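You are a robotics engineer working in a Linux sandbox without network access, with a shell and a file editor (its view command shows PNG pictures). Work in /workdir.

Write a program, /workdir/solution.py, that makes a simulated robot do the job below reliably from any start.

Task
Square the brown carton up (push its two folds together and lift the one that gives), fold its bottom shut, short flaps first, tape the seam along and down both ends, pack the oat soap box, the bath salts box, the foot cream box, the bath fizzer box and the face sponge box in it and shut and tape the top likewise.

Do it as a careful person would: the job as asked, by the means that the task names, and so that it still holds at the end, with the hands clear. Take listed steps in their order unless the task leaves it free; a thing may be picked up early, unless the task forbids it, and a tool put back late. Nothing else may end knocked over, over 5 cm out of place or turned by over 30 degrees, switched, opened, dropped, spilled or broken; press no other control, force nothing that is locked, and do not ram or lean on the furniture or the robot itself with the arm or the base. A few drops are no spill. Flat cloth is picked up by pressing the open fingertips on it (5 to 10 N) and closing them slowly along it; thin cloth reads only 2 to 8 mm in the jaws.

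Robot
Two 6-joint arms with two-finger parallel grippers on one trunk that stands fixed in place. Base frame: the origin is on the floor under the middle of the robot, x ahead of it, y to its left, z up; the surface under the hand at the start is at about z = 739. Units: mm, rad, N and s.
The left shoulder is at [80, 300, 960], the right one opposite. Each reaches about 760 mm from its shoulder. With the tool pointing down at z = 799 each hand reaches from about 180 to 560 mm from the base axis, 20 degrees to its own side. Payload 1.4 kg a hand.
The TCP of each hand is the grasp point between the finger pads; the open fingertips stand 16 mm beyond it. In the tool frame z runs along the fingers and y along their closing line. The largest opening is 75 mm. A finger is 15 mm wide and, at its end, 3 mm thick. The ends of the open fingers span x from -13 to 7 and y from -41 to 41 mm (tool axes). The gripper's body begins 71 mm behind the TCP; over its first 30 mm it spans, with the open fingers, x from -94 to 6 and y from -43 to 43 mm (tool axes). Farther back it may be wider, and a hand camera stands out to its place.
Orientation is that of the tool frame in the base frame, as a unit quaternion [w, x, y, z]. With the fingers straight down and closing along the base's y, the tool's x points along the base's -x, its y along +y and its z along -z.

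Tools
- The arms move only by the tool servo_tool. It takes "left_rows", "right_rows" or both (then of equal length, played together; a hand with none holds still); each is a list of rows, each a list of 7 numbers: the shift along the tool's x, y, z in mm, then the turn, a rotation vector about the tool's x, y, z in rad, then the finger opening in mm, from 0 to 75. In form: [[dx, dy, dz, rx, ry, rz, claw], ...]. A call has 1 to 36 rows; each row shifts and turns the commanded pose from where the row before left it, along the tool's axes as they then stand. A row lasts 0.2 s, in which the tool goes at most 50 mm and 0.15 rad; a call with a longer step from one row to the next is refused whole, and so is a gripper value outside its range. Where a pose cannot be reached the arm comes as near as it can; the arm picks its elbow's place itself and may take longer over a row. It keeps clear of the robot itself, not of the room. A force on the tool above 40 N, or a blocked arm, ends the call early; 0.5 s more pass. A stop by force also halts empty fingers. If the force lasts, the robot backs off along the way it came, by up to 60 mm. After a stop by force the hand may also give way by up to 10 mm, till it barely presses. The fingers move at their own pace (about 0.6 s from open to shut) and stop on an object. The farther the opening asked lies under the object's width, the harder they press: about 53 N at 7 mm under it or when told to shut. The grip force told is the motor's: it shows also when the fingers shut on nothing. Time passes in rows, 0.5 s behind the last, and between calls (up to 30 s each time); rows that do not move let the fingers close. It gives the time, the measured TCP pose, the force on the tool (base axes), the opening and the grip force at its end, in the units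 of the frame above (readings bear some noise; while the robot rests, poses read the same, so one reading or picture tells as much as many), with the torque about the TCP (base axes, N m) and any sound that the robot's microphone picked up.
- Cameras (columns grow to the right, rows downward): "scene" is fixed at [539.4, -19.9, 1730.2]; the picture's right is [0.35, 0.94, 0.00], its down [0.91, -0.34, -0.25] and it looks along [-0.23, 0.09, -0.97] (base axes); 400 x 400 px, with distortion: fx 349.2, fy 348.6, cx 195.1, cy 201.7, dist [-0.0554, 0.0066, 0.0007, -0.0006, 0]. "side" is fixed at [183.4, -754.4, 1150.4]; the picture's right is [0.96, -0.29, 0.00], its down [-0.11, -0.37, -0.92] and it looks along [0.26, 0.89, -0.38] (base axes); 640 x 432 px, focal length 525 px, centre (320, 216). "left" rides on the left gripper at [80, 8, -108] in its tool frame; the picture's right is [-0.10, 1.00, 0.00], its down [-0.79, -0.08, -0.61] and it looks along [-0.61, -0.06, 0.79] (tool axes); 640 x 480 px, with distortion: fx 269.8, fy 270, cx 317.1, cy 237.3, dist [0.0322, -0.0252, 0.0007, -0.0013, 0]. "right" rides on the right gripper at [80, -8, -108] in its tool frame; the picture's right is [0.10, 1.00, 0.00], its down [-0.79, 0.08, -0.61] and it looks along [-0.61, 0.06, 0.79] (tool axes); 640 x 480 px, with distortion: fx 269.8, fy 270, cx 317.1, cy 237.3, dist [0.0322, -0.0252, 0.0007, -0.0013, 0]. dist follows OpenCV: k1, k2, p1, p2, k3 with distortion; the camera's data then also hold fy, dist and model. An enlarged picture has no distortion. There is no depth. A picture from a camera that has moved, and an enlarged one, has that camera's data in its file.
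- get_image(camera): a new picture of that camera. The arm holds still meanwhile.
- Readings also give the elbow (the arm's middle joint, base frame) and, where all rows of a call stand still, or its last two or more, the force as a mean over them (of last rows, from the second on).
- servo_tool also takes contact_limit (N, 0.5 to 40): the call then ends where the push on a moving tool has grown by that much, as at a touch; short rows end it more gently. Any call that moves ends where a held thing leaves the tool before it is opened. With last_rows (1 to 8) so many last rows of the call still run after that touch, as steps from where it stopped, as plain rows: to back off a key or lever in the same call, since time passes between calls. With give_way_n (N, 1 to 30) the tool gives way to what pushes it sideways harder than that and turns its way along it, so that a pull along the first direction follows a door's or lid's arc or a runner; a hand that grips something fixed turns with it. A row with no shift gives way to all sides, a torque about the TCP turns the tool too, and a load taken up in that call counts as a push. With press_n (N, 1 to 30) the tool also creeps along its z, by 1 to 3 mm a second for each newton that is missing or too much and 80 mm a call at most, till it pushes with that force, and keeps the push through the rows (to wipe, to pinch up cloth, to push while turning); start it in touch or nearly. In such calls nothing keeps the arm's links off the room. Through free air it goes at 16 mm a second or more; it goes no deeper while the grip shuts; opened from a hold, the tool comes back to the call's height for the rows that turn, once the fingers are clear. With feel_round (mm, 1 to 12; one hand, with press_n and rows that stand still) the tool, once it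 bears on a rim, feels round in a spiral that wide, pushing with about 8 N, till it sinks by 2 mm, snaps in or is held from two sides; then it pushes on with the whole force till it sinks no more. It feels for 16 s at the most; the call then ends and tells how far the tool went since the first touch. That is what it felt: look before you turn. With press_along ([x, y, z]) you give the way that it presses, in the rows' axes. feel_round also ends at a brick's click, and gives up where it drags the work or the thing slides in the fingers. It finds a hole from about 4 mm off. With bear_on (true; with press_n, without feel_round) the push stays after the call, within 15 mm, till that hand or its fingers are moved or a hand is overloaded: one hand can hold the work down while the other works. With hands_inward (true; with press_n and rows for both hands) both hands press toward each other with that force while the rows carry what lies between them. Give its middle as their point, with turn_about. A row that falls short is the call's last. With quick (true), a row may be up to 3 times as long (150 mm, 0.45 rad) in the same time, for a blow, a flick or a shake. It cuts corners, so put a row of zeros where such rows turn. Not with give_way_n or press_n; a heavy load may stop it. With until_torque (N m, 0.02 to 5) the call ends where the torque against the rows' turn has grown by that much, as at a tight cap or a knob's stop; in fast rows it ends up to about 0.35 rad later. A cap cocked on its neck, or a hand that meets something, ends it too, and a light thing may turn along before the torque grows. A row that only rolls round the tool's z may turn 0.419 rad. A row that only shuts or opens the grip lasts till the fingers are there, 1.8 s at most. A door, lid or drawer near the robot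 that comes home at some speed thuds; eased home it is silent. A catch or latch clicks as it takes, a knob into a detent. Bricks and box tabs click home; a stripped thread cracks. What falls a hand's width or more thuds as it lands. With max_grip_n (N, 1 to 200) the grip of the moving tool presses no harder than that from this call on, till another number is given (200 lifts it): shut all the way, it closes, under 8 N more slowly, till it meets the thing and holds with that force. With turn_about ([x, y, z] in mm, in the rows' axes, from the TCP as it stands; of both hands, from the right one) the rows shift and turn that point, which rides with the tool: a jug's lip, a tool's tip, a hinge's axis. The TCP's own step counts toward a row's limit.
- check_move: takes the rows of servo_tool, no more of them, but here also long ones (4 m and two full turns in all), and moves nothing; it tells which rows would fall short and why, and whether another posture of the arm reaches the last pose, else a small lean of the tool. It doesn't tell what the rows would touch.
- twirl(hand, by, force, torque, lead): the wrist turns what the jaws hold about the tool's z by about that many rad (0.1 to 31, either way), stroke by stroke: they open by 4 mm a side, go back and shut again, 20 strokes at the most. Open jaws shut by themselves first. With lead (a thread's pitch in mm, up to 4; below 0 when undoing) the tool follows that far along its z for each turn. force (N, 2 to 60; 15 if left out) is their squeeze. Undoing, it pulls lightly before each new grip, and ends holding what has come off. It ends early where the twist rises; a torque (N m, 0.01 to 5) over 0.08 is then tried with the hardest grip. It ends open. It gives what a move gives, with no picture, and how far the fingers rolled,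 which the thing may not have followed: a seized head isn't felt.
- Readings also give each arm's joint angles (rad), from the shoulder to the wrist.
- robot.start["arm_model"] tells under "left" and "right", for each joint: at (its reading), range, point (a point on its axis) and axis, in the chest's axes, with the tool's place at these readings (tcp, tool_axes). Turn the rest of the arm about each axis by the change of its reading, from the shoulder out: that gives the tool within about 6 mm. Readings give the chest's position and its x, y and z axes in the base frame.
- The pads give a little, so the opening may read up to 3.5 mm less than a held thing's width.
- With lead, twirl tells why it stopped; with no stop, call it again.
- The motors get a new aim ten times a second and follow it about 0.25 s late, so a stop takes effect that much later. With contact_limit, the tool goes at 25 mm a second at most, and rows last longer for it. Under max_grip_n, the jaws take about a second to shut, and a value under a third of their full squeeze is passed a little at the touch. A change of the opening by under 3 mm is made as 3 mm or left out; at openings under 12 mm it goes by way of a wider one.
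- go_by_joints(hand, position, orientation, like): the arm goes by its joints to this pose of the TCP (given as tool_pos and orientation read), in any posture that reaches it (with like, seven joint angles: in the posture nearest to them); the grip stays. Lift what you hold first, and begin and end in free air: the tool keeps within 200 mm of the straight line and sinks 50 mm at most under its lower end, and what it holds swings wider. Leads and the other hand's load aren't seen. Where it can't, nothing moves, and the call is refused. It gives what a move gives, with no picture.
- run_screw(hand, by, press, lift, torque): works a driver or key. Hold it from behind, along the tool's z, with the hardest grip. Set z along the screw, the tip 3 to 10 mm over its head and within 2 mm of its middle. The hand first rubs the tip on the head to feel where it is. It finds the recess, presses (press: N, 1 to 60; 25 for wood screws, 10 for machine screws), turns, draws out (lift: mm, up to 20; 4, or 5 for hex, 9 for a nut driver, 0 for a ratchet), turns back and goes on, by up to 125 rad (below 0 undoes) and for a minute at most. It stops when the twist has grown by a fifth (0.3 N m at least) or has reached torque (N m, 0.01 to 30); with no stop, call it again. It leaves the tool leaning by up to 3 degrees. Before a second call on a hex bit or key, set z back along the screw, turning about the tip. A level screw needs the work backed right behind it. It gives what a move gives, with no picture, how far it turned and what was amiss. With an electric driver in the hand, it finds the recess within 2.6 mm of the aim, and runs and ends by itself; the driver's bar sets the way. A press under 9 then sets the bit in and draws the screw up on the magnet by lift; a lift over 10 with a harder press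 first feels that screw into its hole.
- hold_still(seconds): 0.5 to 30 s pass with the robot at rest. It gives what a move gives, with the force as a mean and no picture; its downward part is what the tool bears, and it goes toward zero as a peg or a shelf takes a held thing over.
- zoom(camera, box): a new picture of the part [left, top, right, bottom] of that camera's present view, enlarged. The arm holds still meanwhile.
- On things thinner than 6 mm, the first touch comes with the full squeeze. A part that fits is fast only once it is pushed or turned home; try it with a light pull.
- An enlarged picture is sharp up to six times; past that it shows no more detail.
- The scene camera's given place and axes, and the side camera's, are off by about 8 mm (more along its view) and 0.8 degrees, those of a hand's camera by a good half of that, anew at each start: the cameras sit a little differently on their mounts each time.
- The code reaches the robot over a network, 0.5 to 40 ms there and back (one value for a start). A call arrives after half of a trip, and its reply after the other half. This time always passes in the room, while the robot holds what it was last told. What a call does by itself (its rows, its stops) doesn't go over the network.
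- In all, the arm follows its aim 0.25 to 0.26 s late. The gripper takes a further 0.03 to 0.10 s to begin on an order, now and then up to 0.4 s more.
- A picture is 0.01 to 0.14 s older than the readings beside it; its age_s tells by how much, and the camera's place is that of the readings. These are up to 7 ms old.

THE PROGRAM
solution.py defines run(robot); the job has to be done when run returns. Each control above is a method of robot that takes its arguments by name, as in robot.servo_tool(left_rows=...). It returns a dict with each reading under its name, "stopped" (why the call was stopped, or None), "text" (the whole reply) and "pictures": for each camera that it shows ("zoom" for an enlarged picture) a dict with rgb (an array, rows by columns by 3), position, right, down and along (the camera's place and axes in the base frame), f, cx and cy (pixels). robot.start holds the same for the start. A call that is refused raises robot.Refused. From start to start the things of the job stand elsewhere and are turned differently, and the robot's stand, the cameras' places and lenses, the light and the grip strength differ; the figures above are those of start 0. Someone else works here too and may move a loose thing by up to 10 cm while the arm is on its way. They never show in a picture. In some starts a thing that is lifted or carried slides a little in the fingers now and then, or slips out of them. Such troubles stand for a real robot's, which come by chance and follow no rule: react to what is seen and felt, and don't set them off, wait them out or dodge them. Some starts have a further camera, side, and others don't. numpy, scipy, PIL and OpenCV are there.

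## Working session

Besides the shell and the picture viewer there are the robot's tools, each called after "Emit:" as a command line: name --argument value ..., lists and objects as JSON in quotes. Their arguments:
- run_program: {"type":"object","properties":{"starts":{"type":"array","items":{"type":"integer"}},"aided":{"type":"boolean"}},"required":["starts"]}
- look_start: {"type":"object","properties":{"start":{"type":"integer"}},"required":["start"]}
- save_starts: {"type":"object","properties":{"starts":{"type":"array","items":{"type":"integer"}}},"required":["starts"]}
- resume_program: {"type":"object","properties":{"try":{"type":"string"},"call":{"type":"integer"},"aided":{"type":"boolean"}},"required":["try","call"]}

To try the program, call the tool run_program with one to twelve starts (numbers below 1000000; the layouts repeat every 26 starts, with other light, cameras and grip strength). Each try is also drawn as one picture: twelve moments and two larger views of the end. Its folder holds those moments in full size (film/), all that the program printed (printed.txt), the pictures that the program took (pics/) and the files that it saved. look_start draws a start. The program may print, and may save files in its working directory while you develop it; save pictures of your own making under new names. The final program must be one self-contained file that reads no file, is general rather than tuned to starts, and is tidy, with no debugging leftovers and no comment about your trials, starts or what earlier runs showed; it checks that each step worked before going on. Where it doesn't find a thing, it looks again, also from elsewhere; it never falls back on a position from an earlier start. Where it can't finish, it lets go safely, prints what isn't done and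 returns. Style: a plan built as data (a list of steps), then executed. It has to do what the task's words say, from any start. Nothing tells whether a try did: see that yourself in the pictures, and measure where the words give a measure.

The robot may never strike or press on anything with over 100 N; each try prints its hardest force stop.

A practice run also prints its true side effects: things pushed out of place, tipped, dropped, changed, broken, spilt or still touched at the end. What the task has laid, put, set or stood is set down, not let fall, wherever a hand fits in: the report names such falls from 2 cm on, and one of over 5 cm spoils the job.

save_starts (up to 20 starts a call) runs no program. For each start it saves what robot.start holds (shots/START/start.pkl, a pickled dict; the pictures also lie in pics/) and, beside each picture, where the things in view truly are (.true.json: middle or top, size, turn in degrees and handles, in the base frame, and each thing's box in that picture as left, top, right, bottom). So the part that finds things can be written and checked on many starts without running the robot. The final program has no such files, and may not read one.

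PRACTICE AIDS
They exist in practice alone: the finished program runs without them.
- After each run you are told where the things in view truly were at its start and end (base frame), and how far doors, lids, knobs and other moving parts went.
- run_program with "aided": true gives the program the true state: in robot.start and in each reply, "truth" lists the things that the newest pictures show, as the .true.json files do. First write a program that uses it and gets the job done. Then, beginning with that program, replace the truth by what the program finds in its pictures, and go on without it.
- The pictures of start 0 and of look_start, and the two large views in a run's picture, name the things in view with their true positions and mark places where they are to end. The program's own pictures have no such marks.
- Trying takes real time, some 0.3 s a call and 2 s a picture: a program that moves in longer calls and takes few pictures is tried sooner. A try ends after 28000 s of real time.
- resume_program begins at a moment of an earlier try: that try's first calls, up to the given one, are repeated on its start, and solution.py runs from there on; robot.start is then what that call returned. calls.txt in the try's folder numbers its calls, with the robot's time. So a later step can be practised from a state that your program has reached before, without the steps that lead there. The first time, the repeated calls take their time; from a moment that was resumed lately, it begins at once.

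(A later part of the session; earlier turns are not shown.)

```bash
cd /workdir && wc src/*.py && cat go.sh && cat src/g_job.py
```

```text
   207   1161   7567 src/a_geometry.py
   330   1859  16231 src/b_motion.py
   235   1386  11724 src/c_vision.py
   437   2753  21103 src/d_find.py
   263   2092  13409 src/e_paths.py
   257   1524  13012 src/f_bench.py
   678   3594  32780 src/g_job.py
  2407  14369 115826 total
cat > /workdir/solution.py <<F
import sys; sys.path.insert(0,'/workdir/dev')
from devjob import *
def run(robot): logged(robot,$1)
F
from f_bench import *

# ---------------------------------------------------------------- the ways to do each thing

SWINGS = sorted(range(-72, 73, 12), key=abs)
INWARD = [R for R in TURNS if R[1, 2] > 0.45 and R[2, 2] < -0.4]
SLANTS = sorted(itertools.product(range(-60, 61, 15), (0, 10, -10, 20, -20), (0, 12, -12, 24, -24)),
                key=lambda slant: np.abs(slant) @ (1, 4, 3))
# A fingertip holds on an upright wall with its flat side, but not with its end.
BEARINGS = [(lean, tilt, roll + flip) for tilt, roll in ((36, 0), (31, 33), (31, -33), (25, 50), (25, -50))
            for lean in (25, 45, 5, 65) for flip in (0, 180)]
GUN_GRASPS = [gun_grasp(lean, flip) for lean in (0, 15, 30, 42, 52) for flip in (1, -1)]
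GUN = load("tape gun", None, TAPING_GRASP)


def slidings(course, point, out, force):
    """The ways for each hand to lead the carton through some states."""
    body, poses = course[0].bounds(), [carton.pose for carton in course]
    return [Ways(functools.partial(sliding, body, poses, h, point + s * out * (body.half + 3), s * out, force), BEARINGS)
            for h, s in SIDE.items()]


def draggings(course, point, out, force):
    """The ways for each hand to drag the flat carton by its upper face."""
    body, poses = course[0].bounds(), [carton.pose for carton in course]
    return [ways(functools.partial(sliding, body, poses, h, point + s * out, -EY, force),
                 (10, 25, 40), [0], (0, 75, -75)) for h, s in SIDE.items()]


def squarings(carton, trays):
    """The ways for each hand alone, and for both at the same place along their folds."""
    @functools.cache
    def outline(hand, *option):
        return {hand: [aim for k, aim in enumerate(squaring(carton, trays, hand, *option)) if k in (0, 1, 3, 6, 9)]}

    left, right = (ways(functools.partial(outline, h), (0, -20, 20), (42, 36, 30), (0.2, 0, 0.4, 0.6)) for h in SIDE)
    return [left, right, together(left, right, lambda a, b: a[0] == b[0])]


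def reachings(carton):
    return ways(lambda hand, swing: standing(carton, None, hand, swing, 1 if swing > 0 else -1), SIDE, SWINGS)


def creasings(carton, *flaps):
    """The ways to crease each of some flaps, if it still needs that."""
    return [ways(functools.partial(creasing, carton, k), SIDE, SWINGS, (1, -1), (0, 22, -22, 44, -44))
            for k in flaps if carton.flaps[k] < 14]


def short_foldings(carton):
    """The ways to crease each flap, and to press them with each hand alone and with both together."""
    one = functools.cache(functools.partial(short_folding, carton))
    left, right = (ways(functools.partial(one, h), (15, 30, 0, 40), (0, 15 * s, 30 * s)) for h, s in SIDE.items())
    return [left, right, *creasings(carton, 0, 2), together(left, right)]


def long_foldings(carton, side):
    return ways(functools.partial(long_folding, carton, side), (0, 45, -45, 80, -80), SIDE, ROOFS)


def holdings(carton):
    right = [gun_aim(carton.top, place) for place in (READY, *STRIP[1][:2])]
    return ways(lambda lean: {"right": right, "left": holding(carton, lean)["left"][::2]}, (35, 25, 45), load=GUN)


def steadyings(carton):
    """The gun's way over the far half of the seam, and the ways for the left hand beside it."""
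    right = [gun_aim(carton.top, place) for place in (*STRIP[2][:2], *STRIP[3][:2], TEAR)]

    def both(R, along):
        left = steadying(carton.top, R, along)["left"]
        return {"right": right, "left": left[:1] * 2 + left[2:] * 3}
    return [ways(lambda: {"right": right}, load=GUN), ways(both, INWARD, (50, 90), load=GUN)]


def tapings(carton):
    alone, steadied = steadyings(carton)
    return [alone, holdings(carton), steadied]


def closings(carton):
    half_shut = carton.bent(1, 45)
    return [*tapings(carton), long_foldings(carton, 1), long_foldings(half_shut, -1),
            *creasings(carton, 1), *creasings(half_shut, 3)]


def rolled(carton):
    """The carton as it rolls a quarter turn over its far foot edge."""
    bounds = carton.bounds()
    corner = np.sign((np.cross(UP, carton.pose.R[:, 0]) + UP) @ carton.pose.R) * (0, 1, 1)
    edge = bounds.pose @ Pose(-corner * bounds.half)
    return [carton._replace(pose=edge @ Pose(ZERO, turn(EX, a)) @ edge.inverse() @ carton.pose)
            for a in range(0, 91, 15)]


def rollings(carton):
    """The fingertips lift it by points low on the near side, between which it swings."""
    R, course = carton.pose.R, rolled(carton)
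    return slidings(course, np.cross(UP, R[:, 0]) @ R * (0, 48, 36) - 14 * UP @ R, EX, 8)


def placings(carton):
    return [ways(functools.partial(placing, carton, GIFTS[name] / 2, slot, 35 * bool(slot.under)),
                 (12, 5, 0), (0, -8), (0, 180), (20, 0)) for name, slot in SLOTS.items()]


# ---------------------------------------------------------------- the job

class Job(Bench):
    """The steps. Each does what is still missing of its goal, and raises Failed if it falls short."""

    fold_height, aside, slipped = 9, 0, ()

    def approach(self, paths):
        """Bring the hands to the first aims of their paths, and an idle one out of the way."""
        rig = self.rig
        for h in SIDE:
            if h not in paths and not rig.arms[h].load.weight:
                rig.park(h)
        for h, path in paths.items():
            if h == "left" and "right" in paths and rig.gaps(h, rig.arms[h].solve(path[0].pose)[0], 0, rig.blocks) < 30:
                rig.park("right")
            rig.travel(h, path[0])

    def follow(self, paths, first=1, last=None, **options):
        self.rig.move({h: path[first:last] for h, path in paths.items()}, **options)

    def let_go(self):
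        """Bring the hands clear, and put what they hold back where it lay."""
        self.rig.withdraw()
        for h, arm in self.rig.arms.items():
            if arm.load.weight:
                self.set_down(h, self.place(arm.load.names[0]))
        self.rig.park()

    # ------------------------------------------------------------ moving things

    def untried(self, both):
        """The two hands' ways, without those in which they have just slipped."""
        return [way._replace(options=[option for option in way.options if (h, option) not in self.slipped])
                for h, way in zip(SIDE, both)]

    def carry(self, both, options, states):
        """Lead the carton between two fingertips; on the way it may come to be in any of some states."""
        paths = {h: way.make(*option)[h] for h, way, option in zip(SIDE, both, options)}
        self.approach(paths)
        self.guesses += states
        self.slipped += tuple(zip(SIDE, options))
        self.rig.lead({h: path[1:-2] for h, path in paths.items()}, 12)
        self.slipped = ()
        self.note("lags", option=self.rig.lags[3 - len(paths["left"]):])  # DEV
        self.follow(paths, -2, speed=12)

    def leading(self, carton, last, least):
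        """The ease of sliding the carton to a pose, and the ways and options of two fingertips that do it."""
        leadings = draggings if carton.is_flat else slidings
        if carton.is_flat:
            force, grips = 5, [(vec(x, -3, along), (140 - x) * EX) for x in (25, 65) for along in (0, 35, -35)]
        else:
            force, z = (6 + len(self.packed) / 2, 10) if carton.below else (2 + carton.flaps[0] / 22, -22)
            grips = [(vec(0, along, z), s * EX) for along in (0, 35, -35) for s in (1, -1)]
            if abs(carton.pose.R[2, 2]) > 0.9:
                grips += [(vec(along, 0, z), s * EY) for along in (0, 60, -60) for s in (1, -1)]
        rough, fine = carton.course(last, 4), carton.course(last, 1 + int(apart(carton.pose, last) / 25))
        rooms = [self.room(state.bounds(), overhang=55) for state in rough]
        room = min(rooms[1:]) - min(0, rooms[0] + 5)
        best = least, None
        for point, out in grips:
            ease, options = min(0.32, 0.2 + room / 60) - norm(point) / 600, []
            for way in self.untried(leadings(rough, point, out, force)):
                if ease > best[0] and (rough[2].pose.R @ out)[1] > 0:
                    rated, option, _ = self.rate(way, ["table"], enough=0.28, least=best[0])
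                    ease, options = min(ease, rated), [*options, option]
            if options and ease > best[0]:
                best = ease, (leadings(fine + fine[-1:], point, out, force), options)
        return best

    def slide(self, goal):
        """Slide the carton to a goal, or to a stage from where another grip leads on."""
        carton, last = self.carton, goal
        best, grip = self.leading(carton, goal, 0)
        for out, swing in itertools.product((0, 45, 90), (0.5, 0.3, 0.7, 0, 1)):
            if best > 0.17:
                break
            stage = Pose((carton.pose.p + goal.p) / 2 + out * EX, carton.pose.toward(goal, swing).R)
            ease, first = self.leading(carton, stage, best)
            if first:
                ease = min(ease, self.leading(carton._replace(pose=stage), goal, best or 0.01)[0])
            if ease > best:
                best, grip, last = ease, first, stage
        if not grip:
            self.slipped = ()
            raise Failed("the arms have no room for moving the carton")
        self.note("slide", ease=best, option=(last, grip[0][0].make.args[3], grip[1]))  # DEV
        self.carry(*grip, [carton.at(state.pose) for state in carton.course(last, 2)[:0:-1]])
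        self.expect(carton.at(last))
        self.see_carton()

    def bring(self, needs, *space):
        """Move the carton to where the hands can do what is needed."""
        for slides in range(5):
            goal = self.station(self.carton, needs, *space)
            if apart(goal.pose, self.carton.pose) < 1 + 8 * slides:
                return
            self.slide(goal.pose)

    def pickings(self, name, pose, hand, grasp):
        """Down to a thing, with the fingers open round it."""
        blocks = self.rig.blocks
        wide = min(75, 20 + 2 * np.abs(grasp.R[:, 1]) @ blocks[name].half) if name in GIFTS else 60
        way = UP - 0.5 * (pose @ grasp).R[:, 2] * (1, 1, 0)
        near = [Block(block.pose + -6 * UP * other.endswith("tray"), block.half)
                for other, block in blocks.items() if other not in (name, "handle")]
        return {hand: [Aim(pose @ grasp + up * way, round(wide), ZERO, near) for up in (70, 32, 0)]}

    def take(self, name, hand, grasp):
        """Look at a thing from just over it, grip it and lift it."""
        rig, moved = self.rig, np.inf
        for _ in range(7):
            before, half = self.place(name), rig.blocks[name].half
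            over, *down = self.pickings(name, before, hand, grasp)[hand]
            if rig.ease({hand: [over, *down]}, (*rig.blocks, "other arm")) < -0.2:
                raise Failed("the %s has been moved out of the hand's reach" % name)
            if apart(over.pose, rig.arms[hand].aim.pose) > 30:
                self.approach({hand: [over]})
            if moved < 4:
                break
            rig.wait(0.5)
            seen = self.see(name, [self.eyes.look(hand)])
            turns = range(0, 360, 90 if half[0] == half[1] else 180) if name in GIFTS else [0]
            self.mark(name, min((seen @ level(0, 0, 0, yaw) for yaw in turns), key=lambda pose: apart(pose, before)))
            moved = norm(seen.p - before.p)
        lag = rig.steer(hand, down, 12)
        rig.grip(hand, 0, GENTLY if name in GIFTS else 200)
        self.note("grip", option=(lag, rig.width(hand), rig.reading[hand + "_grasp_force"]))  # DEV
        rig.arms[hand].load = load(name, half, squared(grasp))
        thickness = 2 * half[np.abs(grasp.R[:, 1]).argmax()] if name in GIFTS else 22
        if (not -5 < rig.width(hand) - thickness < 3 + apart(grasp, squared(grasp)) / 3
                or self.see_load(hand, *(grasp.inverse().p, 2) * (name in GIFTS)) > 14):
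            self.release(hand, over.grip)
            raise Failed("the fingers have missed the " + name)
        is_free = rig.gaps(hand, rig.arms[hand].solve(over.pose)[0], 0, rig.blocks) > 5
        rig.move({hand: Aim((over if is_free else down[0]).pose, 0)}, 15)

    def release(self, hand, opening):
        self.rig.arms[hand].load = NO_LOAD
        self.rig.grip(hand, opening, GENTLY)
        self.rig.grip(hand, opening)

    def set_down(self, hand, pose):
        rig, arm = self.rig, self.rig.arms[hand]
        name = arm.load.names[0]
        self.approach({hand: [Aim(pose @ arm.load.grasp + 60 * UP, 0)]})
        self.see_load(hand)
        over, _, low = self.pickings(name, pose, hand, arm.load.grasp)[hand]
        rig.move({hand: Aim(low.pose + 12 * UP, 0)}, 15)
        arm.load = NO_LOAD
        self.mark(name, pose)
        try:
            rig.move({hand: Aim(low.pose, 0)}, 4, rest=1)
        finally:
            self.release(hand, low.grip)
        rig.move({hand: over})
        self.see(name, [self.eyes.look(hand)])

    def relay(self, name, hand, grasps, places, later):
        """Move a thing to one of some places, where the hand that needs it can take it in a later grasp."""
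        def rate(pose, grasps, least=-1, by=hand):
            takings = ways(functools.partial(self.pickings, name, pose, by), grasps)
            return self.rate(takings, self.rig.blocks, enough=EASY, least=least)[0]

        eases = [rate(self.place(name), [grasp]) for grasp in grasps]
        grasps = [grasp for grasp, ease in zip(grasps, eases) if ease >= np.clip(max(eases), -0.15, 0.1)][:4]
        best, choice = -0.2, None
        for place in places:
            then = rate(place, later, best, PACKER if name in GIFTS else "right")
            for grasp in grasps if then > best else ():
                ease = min(then, rate(place, [squared(grasp)], best), EASY)
                if ease > best:
                    best, choice = ease, (grasp, place)
            if best >= 0.2:
                break
        if not choice:
            raise Failed("the arm has no room for moving the " + name)
        self.note("relay", ease=best, option=(max(eases), choice[1], choice[0].R))  # DEV
        self.take(name, hand, choice[0])
        self.set_down(hand, choice[1])

    # ------------------------------------------------------------ squaring

    def reach_folds(self):
        """Bring the fingertips down beside both folds; gives their paths."""
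        carton, trays = self.carton, self.trays()
        options, _ = self.choose("squaring", squarings(carton, trays)[2], ["table"], 0.2, -0.4)
        paths = {h: squaring(carton, trays, h, *option, self.fold_height) for h, option in zip(SIDE, options)}
< truncated lines 310-379 >
            self.bring(lambda carton: [reachings(carton)])
        first = self.carton

        def standings(last):
            return ways(functools.partial(standing, first, last.pose), SIDE, SWINGS, (1, -1))

        upright = first._replace(pose=level(*first.pose.p[:2], self.height + first.foot, heading(first.pose.R[:, 0])))
        last = self.station(upright, lambda carton: [*needs(carton), standings(carton)])
        (hand, *_), paths = self.choose("standing the carton up", standings(last))
        self.approach(paths)
        self.guesses += [last, upright]
        try:
            self.follow(paths, 1, 5, speed=15, rest=2)
            self.follow(paths, 5, -2, speed=18)
            self.note("hangs", snap=last.pose.p)  # DEV
            self.follow(paths, -2, -1, speed=8, rest=1)
        finally:
            self.rig.grip(hand, 40)
        self.follow(paths, -1)
        self.expect(last, first)
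        self.see_carton()
        if not self.carton.is_upright:
            raise Failed("the carton does not stand")

    # ------------------------------------------------------------ folding

    def crease(self, k):
        for way in creasings(self.carton, k):
            (hand, *_), paths = self.choose("creasing a flap", way)
            self.approach(paths)
            try:
                self.follow(paths, 1, 3, speed=14, rest=3)
                self.follow(paths, 3, 5, speed=12, rest=10)
                self.note("creased", snap=None)  # DEV
                self.follow(paths, 5, 6, speed=12)
            finally:
                self.rig.grip(hand, 40)
            self.follow(paths, 6, speed=14)
            self.expect(self.carton.bent(k, 25))
            self.see_carton()
        if creasings(self.carton, k):
            raise Failed("a flap has not been creased")

    def fold_short(self):
        self.bring(short_foldings)
        self.crease(0)
        self.crease(2)
        self.bring(short_foldings)
        _, paths = self.choose("the short flaps", short_foldings(self.carton)[-1])
        self.approach(paths)
        self.follow(paths, speed=10)
        self.note("in", snap=None)  # DEV
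        self.rig.wait(15)
        self.rig.move({h: [Aim(aim.pose, 0) for aim in path[-2:2:-1]] for h, path in paths.items()}, 15)
        self.expect(self.carton._replace(flaps=(90, 0, 90, 0)))
        self.rig.move({h: Aim(arm.aim.pose + 60 * UP, 0) for h, arm in self.rig.arms.items()})
        self.see_carton()
        if min(self.carton.flaps[::2]) < 81:
            raise Failed("a short flap does not stay down")

    def fold_long(self):
        self.bring(closings)
        for k in (1, 3):
            self.crease(k)
            if self.carton.flaps[k] < 34:
                _, paths = self.choose("a long flap", long_foldings(self.carton, 2 - k))
                self.approach(paths)
                self.follow(paths, 1, -2, speed=10, rest=1)
                self.note("long", snap=None)  # DEV
                self.follow(paths, -2, -1, speed=10)
                self.rig.wait(10)
                self.follow(paths, -1, speed=14)
                self.expect(self.carton.bent(k, 45))
                self.see_carton()
            if self.carton.flaps[k] < 34:
                raise Failed("a long flap has not been folded")

    def turn_over(self):
        if not self.carton.below:
            self.expect(Carton(self.carton.pose @ Pose(ZERO, turn(EX, 180)), below=90, skew=-self.carton.skew))
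        while not self.carton.is_upright and self.carton.pose.R[2, 1] > -0.9:
            self.bring(lambda carton: [*rollings(carton), reachings(rolled(carton)[-1])], lambda carton: rolled(carton)[::6])
            first, last = rolled(self.carton)[::6]
            both, further = self.untried(rollings(first)), rolled(last)[-1]
            self.carry(both, [self.choose("turning the carton over", way)[0] for way in both], [last, further])
            self.expect(last, first, further)
            self.see_carton()
            if abs(self.carton.pose.R[2, 2] - first.pose.R[2, 2]) < 0.5:
                raise Failed("the carton has not rolled over")
        self.stand(lambda carton: [*short_foldings(carton), *placings(carton)])

    # ------------------------------------------------------------ taping

    def turn_gun(self):
        """Lay the gun crosswise, unless the wrist can already take it the right way round."""
        def has_room(gun):
            (head, handle), own = gun_blocks(gun).values(), ("tape gun", "handle", "tape tray")
            return min(self.room(head, own), self.room(handle, own, 200)) > 22

        as_it_lies = ways(lambda: self.pickings("tape gun", self.gun, "right", TAPING_GRASP))
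        if self.rate(as_it_lies, self.rig.blocks)[0] < -0.12:
            guns = (hub @ Pose(-HUB * (1, 1, 0)) for hub in self.spots("tape gun", vec(25, 25, 29), self.gun @ HUB))
            self.relay("tape gun", "right", GUN_GRASPS, filter(has_room, guns), [TAPING_GRASP])

    def return_gun(self):
        homes = [self.gun_home @ level(*HUB, yaw) @ Pose(-HUB - back * EX) for back in (0, 15) for yaw in (0, 8, -8)]
        self.relay("tape gun", "right", GUN_GRASPS, homes, GUN_GRASPS)
        if apart(self.gun @ Pose(HUB), self.gun_home @ Pose(HUB)) > 50:
            raise Failed("the tape gun is not at its place")

    def hold(self):
        """Press the long flaps shut with the left hand."""
        paths = holding(self.carton, *self.choose("holding the flaps", holdings(self.carton), enough=EASY)[0])
        self.approach(paths)
        self.follow(paths, speed=10, rest=2)
        self.note("held", snap=None)  # DEV
        if self.rig.lag("left", paths["left"][-1])[2] < -14:
            raise Failed("the long flaps do not shut")

    def roll(self, stroke):
        """Press the roller on and run it along a stroke; tells whether tape was heard to come off."""
        rig, top, normal = self.rig, self.carton.top @ Pose(self.aside * EY), stroke.normal
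        first, last, off = vec(*stroke.first), vec(*stroke.last), vec(normal[0], normal[2], 0)
        press, trim, heard = 5.5 + 1.5 * normal[2], ZERO, len(rig.sounds)
        legs = np.linspace(first, last, 2 + int(norm((last - first)[:2]) / 22 + 0.5))
        self.see_load("right")
        grasp = rig.arms["right"].load.grasp
        o = []  # DEV
        for place, force in ((first + (24, 10, 0) * off, 0), (first, 1), *((leg, press) for leg in legs),
                             (last + 2 * off, 0), (last + 12 * off, 0)):
            aim = gun_aim(top, place, grasp, -force * normal)
            n = len(rig.sounds)  # DEV
            rig.move({"right": aim._replace(pose=aim.pose + top.R @ trim)}, 7, rest=1)
            lag = rig.lag("right", aim) @ top.R
            trim = np.clip(trim + 0.7 * (lag - normal * (lag @ normal) * (force > 0)), -20, 20)
            o.append("%d,%d,%d" % tuple(((place[0], 0, place[1]) - lag).round()) + "".join(w[0].upper() for w in rig.sounds[n:]))  # DEV
        self.note("roll", option=o[2:])  # DEV
        return rig.sounds[heard:].count("rip") >= len(legs) - 2

    def lay_strip(self, stroke):
        for self.aside in self.aside + vec(0, -16, 16):
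            if self.roll(stroke):
                return
        raise Failed("the tape does not stick")

    def tape(self):
        self.bring(tapings)
        rig, top = self.rig, self.carton.top

        def gun_at(place):
            return gun_aim(top, place, rig.arms["right"].load.grasp)

        steady = steadying(top, *self.choose("steadying the carton", steadyings(self.carton)[1])[0])
        self.turn_gun()
        self.take("tape gun", "right", TAPING_GRASP)
        self.hold()
        self.aside = 0
        self.guesses = [self.carton._replace(flaps=(90, angle) * 2) for angle in (90, 45)]
        rig.travel("right", gun_at(READY))
        self.lay_strip(STRIP[0])
        rig.move({"right": gun_at((-134, 24, 5))}, 10)
        self.lay_strip(STRIP[1])
        rig.shift("left", 60 * UP, speed=12)
        rig.travel("left", steady["left"][0])
        self.lay_strip(STRIP[2])
        rig.move({"right": gun_at((150, 24, 56))}, 10)
        self.follow(steady, speed=10, rest=1)
        self.lay_strip(STRIP[3])
        heard = len(rig.sounds)
        for lift in (0, 25, 50):
            if "snap" not in rig.sounds[heard:]:
                rig.move({"right": gun_at(TEAR + lift * EY)}, 15)
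        self.note("cut", option=rig.sounds[heard:], snap=None)  # DEV
        rig.move({"left": steady["left"][1::-1]}, 12)
        self.set_down("right", self.gun)
        views = self.eyes.watch(self.carton.pose.p)
        self.see_carton(views)
        bare = bare_spots(views, self.carton)
        self.note("tape", option=100 * bare_spots.contrasts)  # DEV
        if bare:
            raise Failed("the tape is missing in %d places" % bare)
        self.expect(self.carton._replace(flaps=(90,) * 4))

    # ------------------------------------------------------------ packing

    def make_ready(self):
        """Move the open carton to where the packing hand reaches into it."""
        self.bring(placings)

    def packings(self, name):
        box, hand, slot, base = self.rig.blocks[name], PACKER, SLOTS[name], self.base(name)

        def whole(lean, tilt, facing, yaw, entry):
            half = np.abs(turn(UP, facing) @ box.half)
            picked = self.pickings(name, box.pose, hand, gift_grasp(box.half, slot, facing, tilt))
            return {hand: picked[hand][::2] + placing(self.carton, half, slot, base, lean, tilt, yaw, entry)[hand]}
        return ways(whole, (12, 5, 0), (0, -8), facings(box.half), (0, 180), (20, 0))

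    def fetch(self, name):
        """Set a box that is hard to reach down where the packing hand can take it from above."""
        pose, half = self.rig.blocks[name]
        hand, wish = (PACKER, vec(400, 260, 0)) if pose.p[1] > -40 else (OTHER[PACKER], vec(420, 40, 0))
        grasps = [gift_grasp(half, SLOTS[name], facing, *slant) for slant in SLANTS for facing in facings(half)]
        self.relay(name, hand, grasps, self.spots(name, half, wish), grasps[:len(facings(half))])

    def pack(self, name):
        rig, hand = self.rig, PACKER
        if self.rate(self.packings(name), rig.blocks, enough=0.05)[0] < 0.05:
            self.fetch(name)
        (_, tilt, facing, *_), paths = self.choose("packing the " + name, self.packings(name), rig.blocks, 0.12)
        over, _, *path = paths[hand]
        grasp = gift_grasp(rig.blocks[name].half, SLOTS[name], facing, tilt)
        self.take(name, hand, grasp)
        rig.travel(hand, path[0])
        self.see_load(hand)
        slid = path[-1].pose.R @ (rig.arms[hand].load.centre - grasp.inverse().p)
        rig.steer(hand, shifted(path[1:-2], -slid), 14)
        for across in (0, 6, -6):
            down = shifted(path[-2:], across * self.carton.pose.R[:, 1] - slid)
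            lag = rig.steer(hand, [down[0], *down], 14, 30)
            self.note("low", option=lag)  # DEV
            if lag[2] > -9:
                break
        else:
            raise Failed("the %s does not go in" % name)
        self.release(hand, over.grip - 13)
        rig.move({hand: [Aim(aim.pose) for aim in path[-2:0:-1]]}, 14)
        half = np.abs(turn(UP, facing) @ rig.blocks[name].half).round(1)
        place = vec(0, 32 * SLOTS[name].side, FLOOR + self.base(name) + half[2])
        self.see_packed(name, Block(Pose(place), half), [self.eyes.look(hand)])
        self.note("placed", inside=1)  # DEV
        rig.move({hand: Aim(path[0].pose)})

    def spread(self):
        """Open the fingers between the two outer boxes, which slides them to the walls."""
        rig, hand = self.rig, PACKER
        across = np.mean([box.pose.p[1] for box in self.packed.values()])
        _, paths = self.choose("the gap in the carton", ways(functools.partial(spreading, self.carton, across),
                                                             (0, 180), (20, 0)))
        path, middle = paths[hand], self.carton.pose.R @ (0, -1 - across, 0)
        self.approach(paths)
        rig.steer(hand, path[1:], 14)
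        rig.move({hand: [Aim(path[-1].pose + t * middle, 39 * t) for t in (0.35, 0.55, 0.75, 0.88, 1)]}, rest=3)
        rig.move({hand: [Aim(aim.pose + middle, 20) for aim in path[:0:-1]]}, 14)
        views = [self.eyes.look(hand)]
        for name, (pose, half) in self.packed.items():
            self.see_packed(name, Block(Pose((pose.p[0], 44 * SLOTS[name].side, pose.p[2])), half), views)
        self.note("spread", inside=1)  # DEV
        rig.move({hand: Aim(path[0].pose)})
        if np.ptp([box.pose.p[1] for box in self.packed.values()]) < 93:
            raise Failed("the gap between the boxes is too narrow")

    # ------------------------------------------------------------ carrying the plan out

    def recover(self, step):
        """After a failure, bring the hands clear and see how things stand."""
        self.let_go()
        if self.carton:
            self.see_carton()
            for name in step.things:
                if name in GIFTS:
                    self.see_lost(name)
                else:
                    self.see_gun()

    def attempt(self, step):
        for tries in range(6):
            try:
                if tries:
                    self.recover(step)
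                if not self.packed.keys() & step.things:
                    step.action(self, *GIFTS.keys() & step.things)
                return True
            except Failed as trouble:
                print("%s: %s" % (step.goal, trouble))
                self.note("failed", failed=1)  # DEV
        return False


Step = namedtuple("Step", "goal action things", defaults=((),))


def shutting(end):
    return [Step("fold the short %s flaps in" % end, Job.fold_short),
            Step("fold the long %s flaps over them" % end, Job.fold_long),
            Step("tape the %s seam along and down both ends" % end, Job.tape, ["tape gun"])]


def packing(*names):
    return [Step("pack the " + name, Job.pack, [name]) for name in names]


PLAN = [Step("find the things on the table", Job.survey),
        Step("push the carton's folds together and lift the one that gives", Job.unfold),
        Step("square the carton up", Job.square),
        Step("stand it with its bottom up", Job.stand),
        *shutting("bottom"),
        Step("turn the carton over", Job.turn_over),
        Step("bring it within reach", Job.make_ready),
        *packing("bath salts box", "oat soap box"),
        Step("make room between them", Job.spread),
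        *packing("foot cream box", "face sponge box", "bath fizzer box"),
        *shutting("top"),
        Step("put the tape gun back", Job.return_gun, ["tape gun"])]


def run(robot):
    job = Job(robot)
    for k, step in enumerate(PLAN):
        if not job.attempt(step):
            print("Not done: " + "; ".join(step.goal for step in PLAN[k:]))
            break
    job.attempt(Step("bring the hands clear", Job.let_go))
```

```bash
cd /workdir && cat src/f_bench.py
```

```text
from e_paths import *

# ---------------------------------------------------------------- what is on the table

SURVEY = [(-0.03, 0.13, 2.53, -0.35, 1.13, 1.62), (-0.01, 0.46, 1.95, 0.53, 0.68, 1.43),
          (1.0, 0.56, 0.96, 1.33, 1.82, 1.69), (0.84, 0.83, 0.83, 1.18, 1.72, -0.83),
          (0.89, -0.08, 2.62, 0, 2.41, -1.8), (0.24, 0.25, 1.26, 1.36, 1.21, -1.45)]
EASY = 0.25
MOVES = [vec(*move) for move in itertools.product(range(-270, 181, 30), range(-240, 241, 40), range(-80, 81, 8))]
NUDGES = [vec(*move) for move in itertools.product((0, 15, -15), (0, 10, -10, 20, -20), (0, 4, -4))]
Ways = namedtuple("Ways", "make options load", defaults=(NO_LOAD,))
Ways.__doc__ = "The paths make(*option) that would do a thing, with this load in the right hand."


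def ways(make, *choices, load=NO_LOAD):
    return Ways(make, list(itertools.product(*choices)), load)


def together(left, right, match=lambda a, b: True):
    options = [pair for pair in itertools.product(left.options, right.options) if match(*pair)]
    return Ways(lambda a, b: {**left.make(*a), **right.make(*b)}, options)


def inside(block, area):
    """How far a block keeps from the edges of the one that it stands on."""
    at = area.pose.inverse() @ block.pose
    return (area.half - np.abs(at.p) - np.abs(at.R) @ block.half)[:2].min()


class Bench:
    """Keeps track of the things on the table, and chooses places and paths among them."""

    def __init__(self, robot):
        self.rig = Rig(robot)
        self.eyes = Eyes(self.rig)
        self.table = self.height = self.carton = self.gun = self.gun_home = None
        self.guesses, self.packed = [], {}

    def note(self, *what, **how):  # DEV
        pass  # DEV

    def survey(self):
        rig, eyes, height = self.rig, self.eyes, 739
        rig.blocks = {"table": Block(Pose((900, 0, 750)), vec(750, 1200, 80)),
                      "leaflet": Block(Pose((800, 0, 850)), vec(240, 900, 400)),
                      "wall": Block(Pose((400, 580, 1000)), vec(900, 200, 900))}
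        rig.park("right", "left")
        views = [eyes.look("scene", vec(520, y, height), 560) for y in (-330, 0, 330)]
        more = []
        for h, target in (("left", vec(470, 330, height)), ("right", vec(430, -520, height))):
            for q in SURVEY:
                rig.travel(h, Aim(tool_pose(h, q), 75))
                more.append(eyes.look(h))
            eyes.peer(h, target, 390)
            views.append(eyes.look(h))
            rig.park(h)
            views.append(eyes.look(h))
        self.height = eyes.calibrate(views + more, height)
        self.note("survey", views=views + more)  # DEV
        self.table = table = find_table(views + more, self.height)
        rig.blocks = {"table": table, "leaflet": find_leaflet(views, table),
                      "wall": Block(table.pose @ Pose((0, table.half[1] + 200, 0)), vec(1500, 200, 1500))}
        self.take_inventory(views)

    def take_inventory(self, views):
        blocks, table = self.rig.blocks, self.table
        self.gun = table.pose @ Pose(table.half * (0, -0.8, 1))
        self.see_gun(views)
        self.gun_home = self.gun
        blocks["tape tray"] = find_tray(views, (170, 335, 12), self.gun @ Pose((-140, 50, -29)))
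        spots = [spot(views, name, table, 22, 30, self.screens()) for name in GIFTS]
        places = [place for place, amount in spots if amount > 0.3]
        middle = np.median(places or [table.pose @ (table.half * (-0.5, 0.6, 1)) + 22 * UP], 0)
        close = self.eyes.watch(middle, hands=["left"])
        blocks["gift tray"] = tray = find_tray(views + close, (190, 280, 12), Pose(middle - 16 * UP))
        for name in GIFTS:
            blocks[name] = Block(tray.pose, GIFTS[name] / 2)
            self.see_gift(name, views + close)
        x, y, _ = (tray.pose.p + self.gun @ HANDLE) / 2
        self.guesses = [lying(level(x, y, self.height + 7, heading(self.gun @ HUB - tray.pose.p)), 0)]
        self.see_carton(views)

    def trays(self):
        return [block for name, block in self.rig.blocks.items() if name.endswith("tray")]

    def screens(self):
        return [block for name, block in self.rig.blocks.items()
                if name in ("leaflet", "tape gun", "handle", "carton")]

    def seek(self, what, find, place, views):
        """Find a thing in the given views, else in new ones of its place and of those beside it."""
        places = [place + y * self.table.pose.R[:, 1] for y in (0, 130, -130)]
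        others = (outlook(at) for at in places for outlook in (self.eyes.watch, self.eyes.overlook))
        for views in itertools.chain([views] if views else [], others):
            found = find(views, NEAR) or find(views, FAR)
            self.note(what, views=views, found=found)  # DEV
            if found:
                return found
        raise Failed("the %s is not to be seen" % what)

    def see_gun(self, views=None):
        def find(views, reach):
            return find_gun(views, self.table, self.gun if self.gun_home and reach == NEAR else None)
        self.mark("tape gun", self.seek("tape gun", find, self.gun @ HUB, views))

    def see_gift(self, name, views=None):
        blocks = self.rig.blocks
        x, y, _ = place = blocks[name].pose.p
        sizes = [np.roll(2 * blocks[name].half, k) for k in range(1 if views else 3)]

        def find(views, reach):
            area = self.table if reach == FAR else Block(Pose((x, y, self.height)), vec(130, 130, 0))
            return find_gift(views, area, name, sizes, blocks["gift tray"], self.screens())
        blocks[name] = self.seek(name, find, place, views)

    def see(self, name, views=None):
        """Find the tape gun or a box again; gives its pose."""
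        if name in GIFTS:
            self.see_gift(name, views)
        else:
            self.see_gun(views)
        return self.place(name)

    def place(self, name):
        return self.rig.blocks[name].pose if name in GIFTS else self.gun

    def mark(self, name, pose):
        blocks = self.rig.blocks
        if name in GIFTS:
            blocks[name] = blocks[name]._replace(pose=pose)
        else:
            self.gun = pose
            blocks.update(gun_blocks(pose))

    def see_packed(self, name, box, views):
        """Note where a box lies in the carton's frame, if its edges show near where it should."""
        frame, walls = self.carton.pose, self.carton.panels()[:8]
        pose, support = Tracer(views, None, walls).locate(solid(2 * box.half), frame @ box.pose, 24, range(-12, 13, 4), 4)
        self.note(name, views=views, found=pose, option=support)  # DEV
        if support < 0.45:
            raise Failed("the %s does not show in the carton" % name)
        self.packed[name] = box._replace(pose=frame.inverse() @ pose)
        self.rig.blocks.pop(name, None)

    def see_lost(self, name):
        """Look for a box in the carton, and else beside it."""
        carton, sizes = self.carton, [np.roll(GIFTS[name], k) for k in range(3)]
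        self.eyes.peer(PACKER, carton.pose.p, 380, (0, 25))
        views = [self.eyes.look(PACKER), *self.eyes.watch(carton.pose.p)]
        floor = Block(carton.pose @ Pose((FLOOR + self.base(name) - 7) * UP), vec(100, 65, 0))
        box = find_gift(views, floor, name, sizes, None, carton.panels()[:8])
        self.note(name, views=views, found=box)  # DEV
        if box:
            self.packed[name] = box._replace(pose=carton.pose.inverse() @ box.pose)
            self.rig.blocks.pop(name, None)
        else:
            self.see_gift(name)

    def base(self, name):
        """How high over the carton's floor a box is to rest."""
        under = self.packed.get(SLOTS[name].under)
        return 2 * under.half[2] if under else 0

    def see_load(self, hand, pivot=ZERO, swing=6):
        """Measure how a load has shifted in the fingers, and swung about a point of the tool's frame."""
        arm, tool = self.rig.arms[hand], self.rig.pose(hand)
        name, view = arm.load.names[0], self.eyes.look(hand)
        view.free[:] = np.inf
        half = self.rig.blocks[name].half

        def held(x):
            return tool @ Pose(pivot + x[:3], turn(EY, x[3])) @ Pose(-pivot) @ arm.load.grasp.inverse()

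        if name in GIFTS:
            x = Tracer([view], name).refine(lambda x: [Block(held(x), half)], (7, 1, 2, swing))
        else:
            x = fit_reel(view, held, (7, 1.5, 0, swing))
        arm.load = load(name, half, held(x * (1, 0, 1, 1)).inverse() @ tool)
        self.note("load", option=tuple(x.round(1)), views=[view])  # DEV
        return norm(x[:3])

    def see_carton(self, views=None):
        """Find the carton in whichever of the guessed states fits best."""
        def find(views, reach):
            tracer = Tracer(views)
            for yaw in (0, 90, -90, 180) if reach == FAR and self.guesses[0].below else [0]:
                fits = [find_carton(tracer, guess.moved((0, 0, yaw)), reach) for guess in self.guesses]
                carton, support = max(fits, key=lambda fit: fit[1])
                self.supports = [fit[1] for fit in fits]  # DEV
                if support > 0.48:
                    return carton.at(carton.pose) if yaw else carton
        self.expect(self.seek("carton", find, self.guesses[0].pose.p, views))

    def expect(self, carton, *others):
        self.carton, self.guesses = carton, [carton, *others]
        self.rig.blocks["carton"] = carton.bounds()

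    def rate(self, ways, ignore=(), **limits):
        """The ease of the best of some ways, its option and its paths."""
        arm = self.rig.arms["right"]
        held, arm.load = arm.load, ways.load
        best = self.rig.best(ways.make, ways.options, ("carton", "other arm", *ignore), **limits)
        arm.load = held
        return best

    def choose(self, purpose, ways, ignore=(), enough=EASY + 0.1, least=-0.15):
        """The option and the paths of the best of some ways."""
        ease, option, paths = self.rate(ways, ignore, least=least, enough=enough)
        self.note(purpose, ease=ease, option=option)  # DEV
        if not paths:
            raise Failed("the arms have no room for " + purpose)
        return option, paths

    def room(self, block, own=("carton",), overhang=0):
        """How far a block on the table is from the table's edge and from other things."""
        points = stretches([block]).mean(1)
        balls = np.column_stack([points, np.zeros(len(points))])
        others = [Block(b.pose, b.half + 60 * UP * (name != "leaflet"))
                  for name, b in self.rig.blocks.items() if name not in ("table", *own)]
        return min(inside(block, self.table) + overhang, *(block_gap(balls, other) for other in others + ROBOT_BLOCKS))

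    def spots(self, name, half, wish):
        """The free poses on its tray and on the table for a thing's foot, those near a wish first."""
        tray, table = "gift tray" if name in GIFTS else "tape tray", self.table
        block = self.rig.blocks[tray]
        places = [(block.pose @ Pose((x, y, 1)), tray) for x in (0, -28, 28) for y in range(-110, 111, 22)]
        places += [(table.pose @ Pose(table.half * (-1, 0, 1) + (x, y, 0)), None)
                   for x in range(75, 400, 45) for y in range(-520, 521, 26)]
        for place, under in sorted(places, key=lambda spot: norm((spot[0].p - wish)[:2]) + 150 * (not spot[1]))[:180]:
            for yaw in range(0, 360, 15 if name in GIFTS else 5):
                foot = Block(place @ level(*half * UP, yaw), half)
                if (not under or inside(foot, block) > 20) and self.room(foot, (name, "handle", under)) > 25:
                    yield foot.pose

    def station(self, carton, needs, space=lambda carton: [carton]):
        """A place near a carton's with room for space(carton), where needs(carton) can be done."""
        def cost(move):
            return 0.08 * move.any() + norm(move * (1, 1, 2)) / 3000 + max(0, 410 - carton.pose.p[0] - move[0]) / 1500

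        overhang = 45 if carton.below else 0 if carton.is_upright else 55
        best, chosen, found = -0.4, ZERO, carton
        for moves in (MOVES, NUDGES):
            for move in sorted((chosen + move for move in moves), key=cost):
                least = best + cost(move)
                if least >= EASY:
                    break
                moved = carton.moved(move)
                room = min(self.room(state.bounds(), overhang=overhang) for state in space(moved))
                ease = min(EASY, (room + 8 * carton.is_flat) / 80)
                for need in needs(carton.at(moved.pose)) if ease > least else ():
                    ease = min(ease, self.rate(need, ["table"], enough=ease, least=least)[0])
                    if ease <= least:
                        break
                if ease > least:
                    best, chosen, found = ease - cost(move), move, moved
        self.note("station", ease=best, option=(*found.pose.p[:2], heading(found.pose.R[:, 0]), apart(found.pose, carton.pose)))  # DEV
        return found
```

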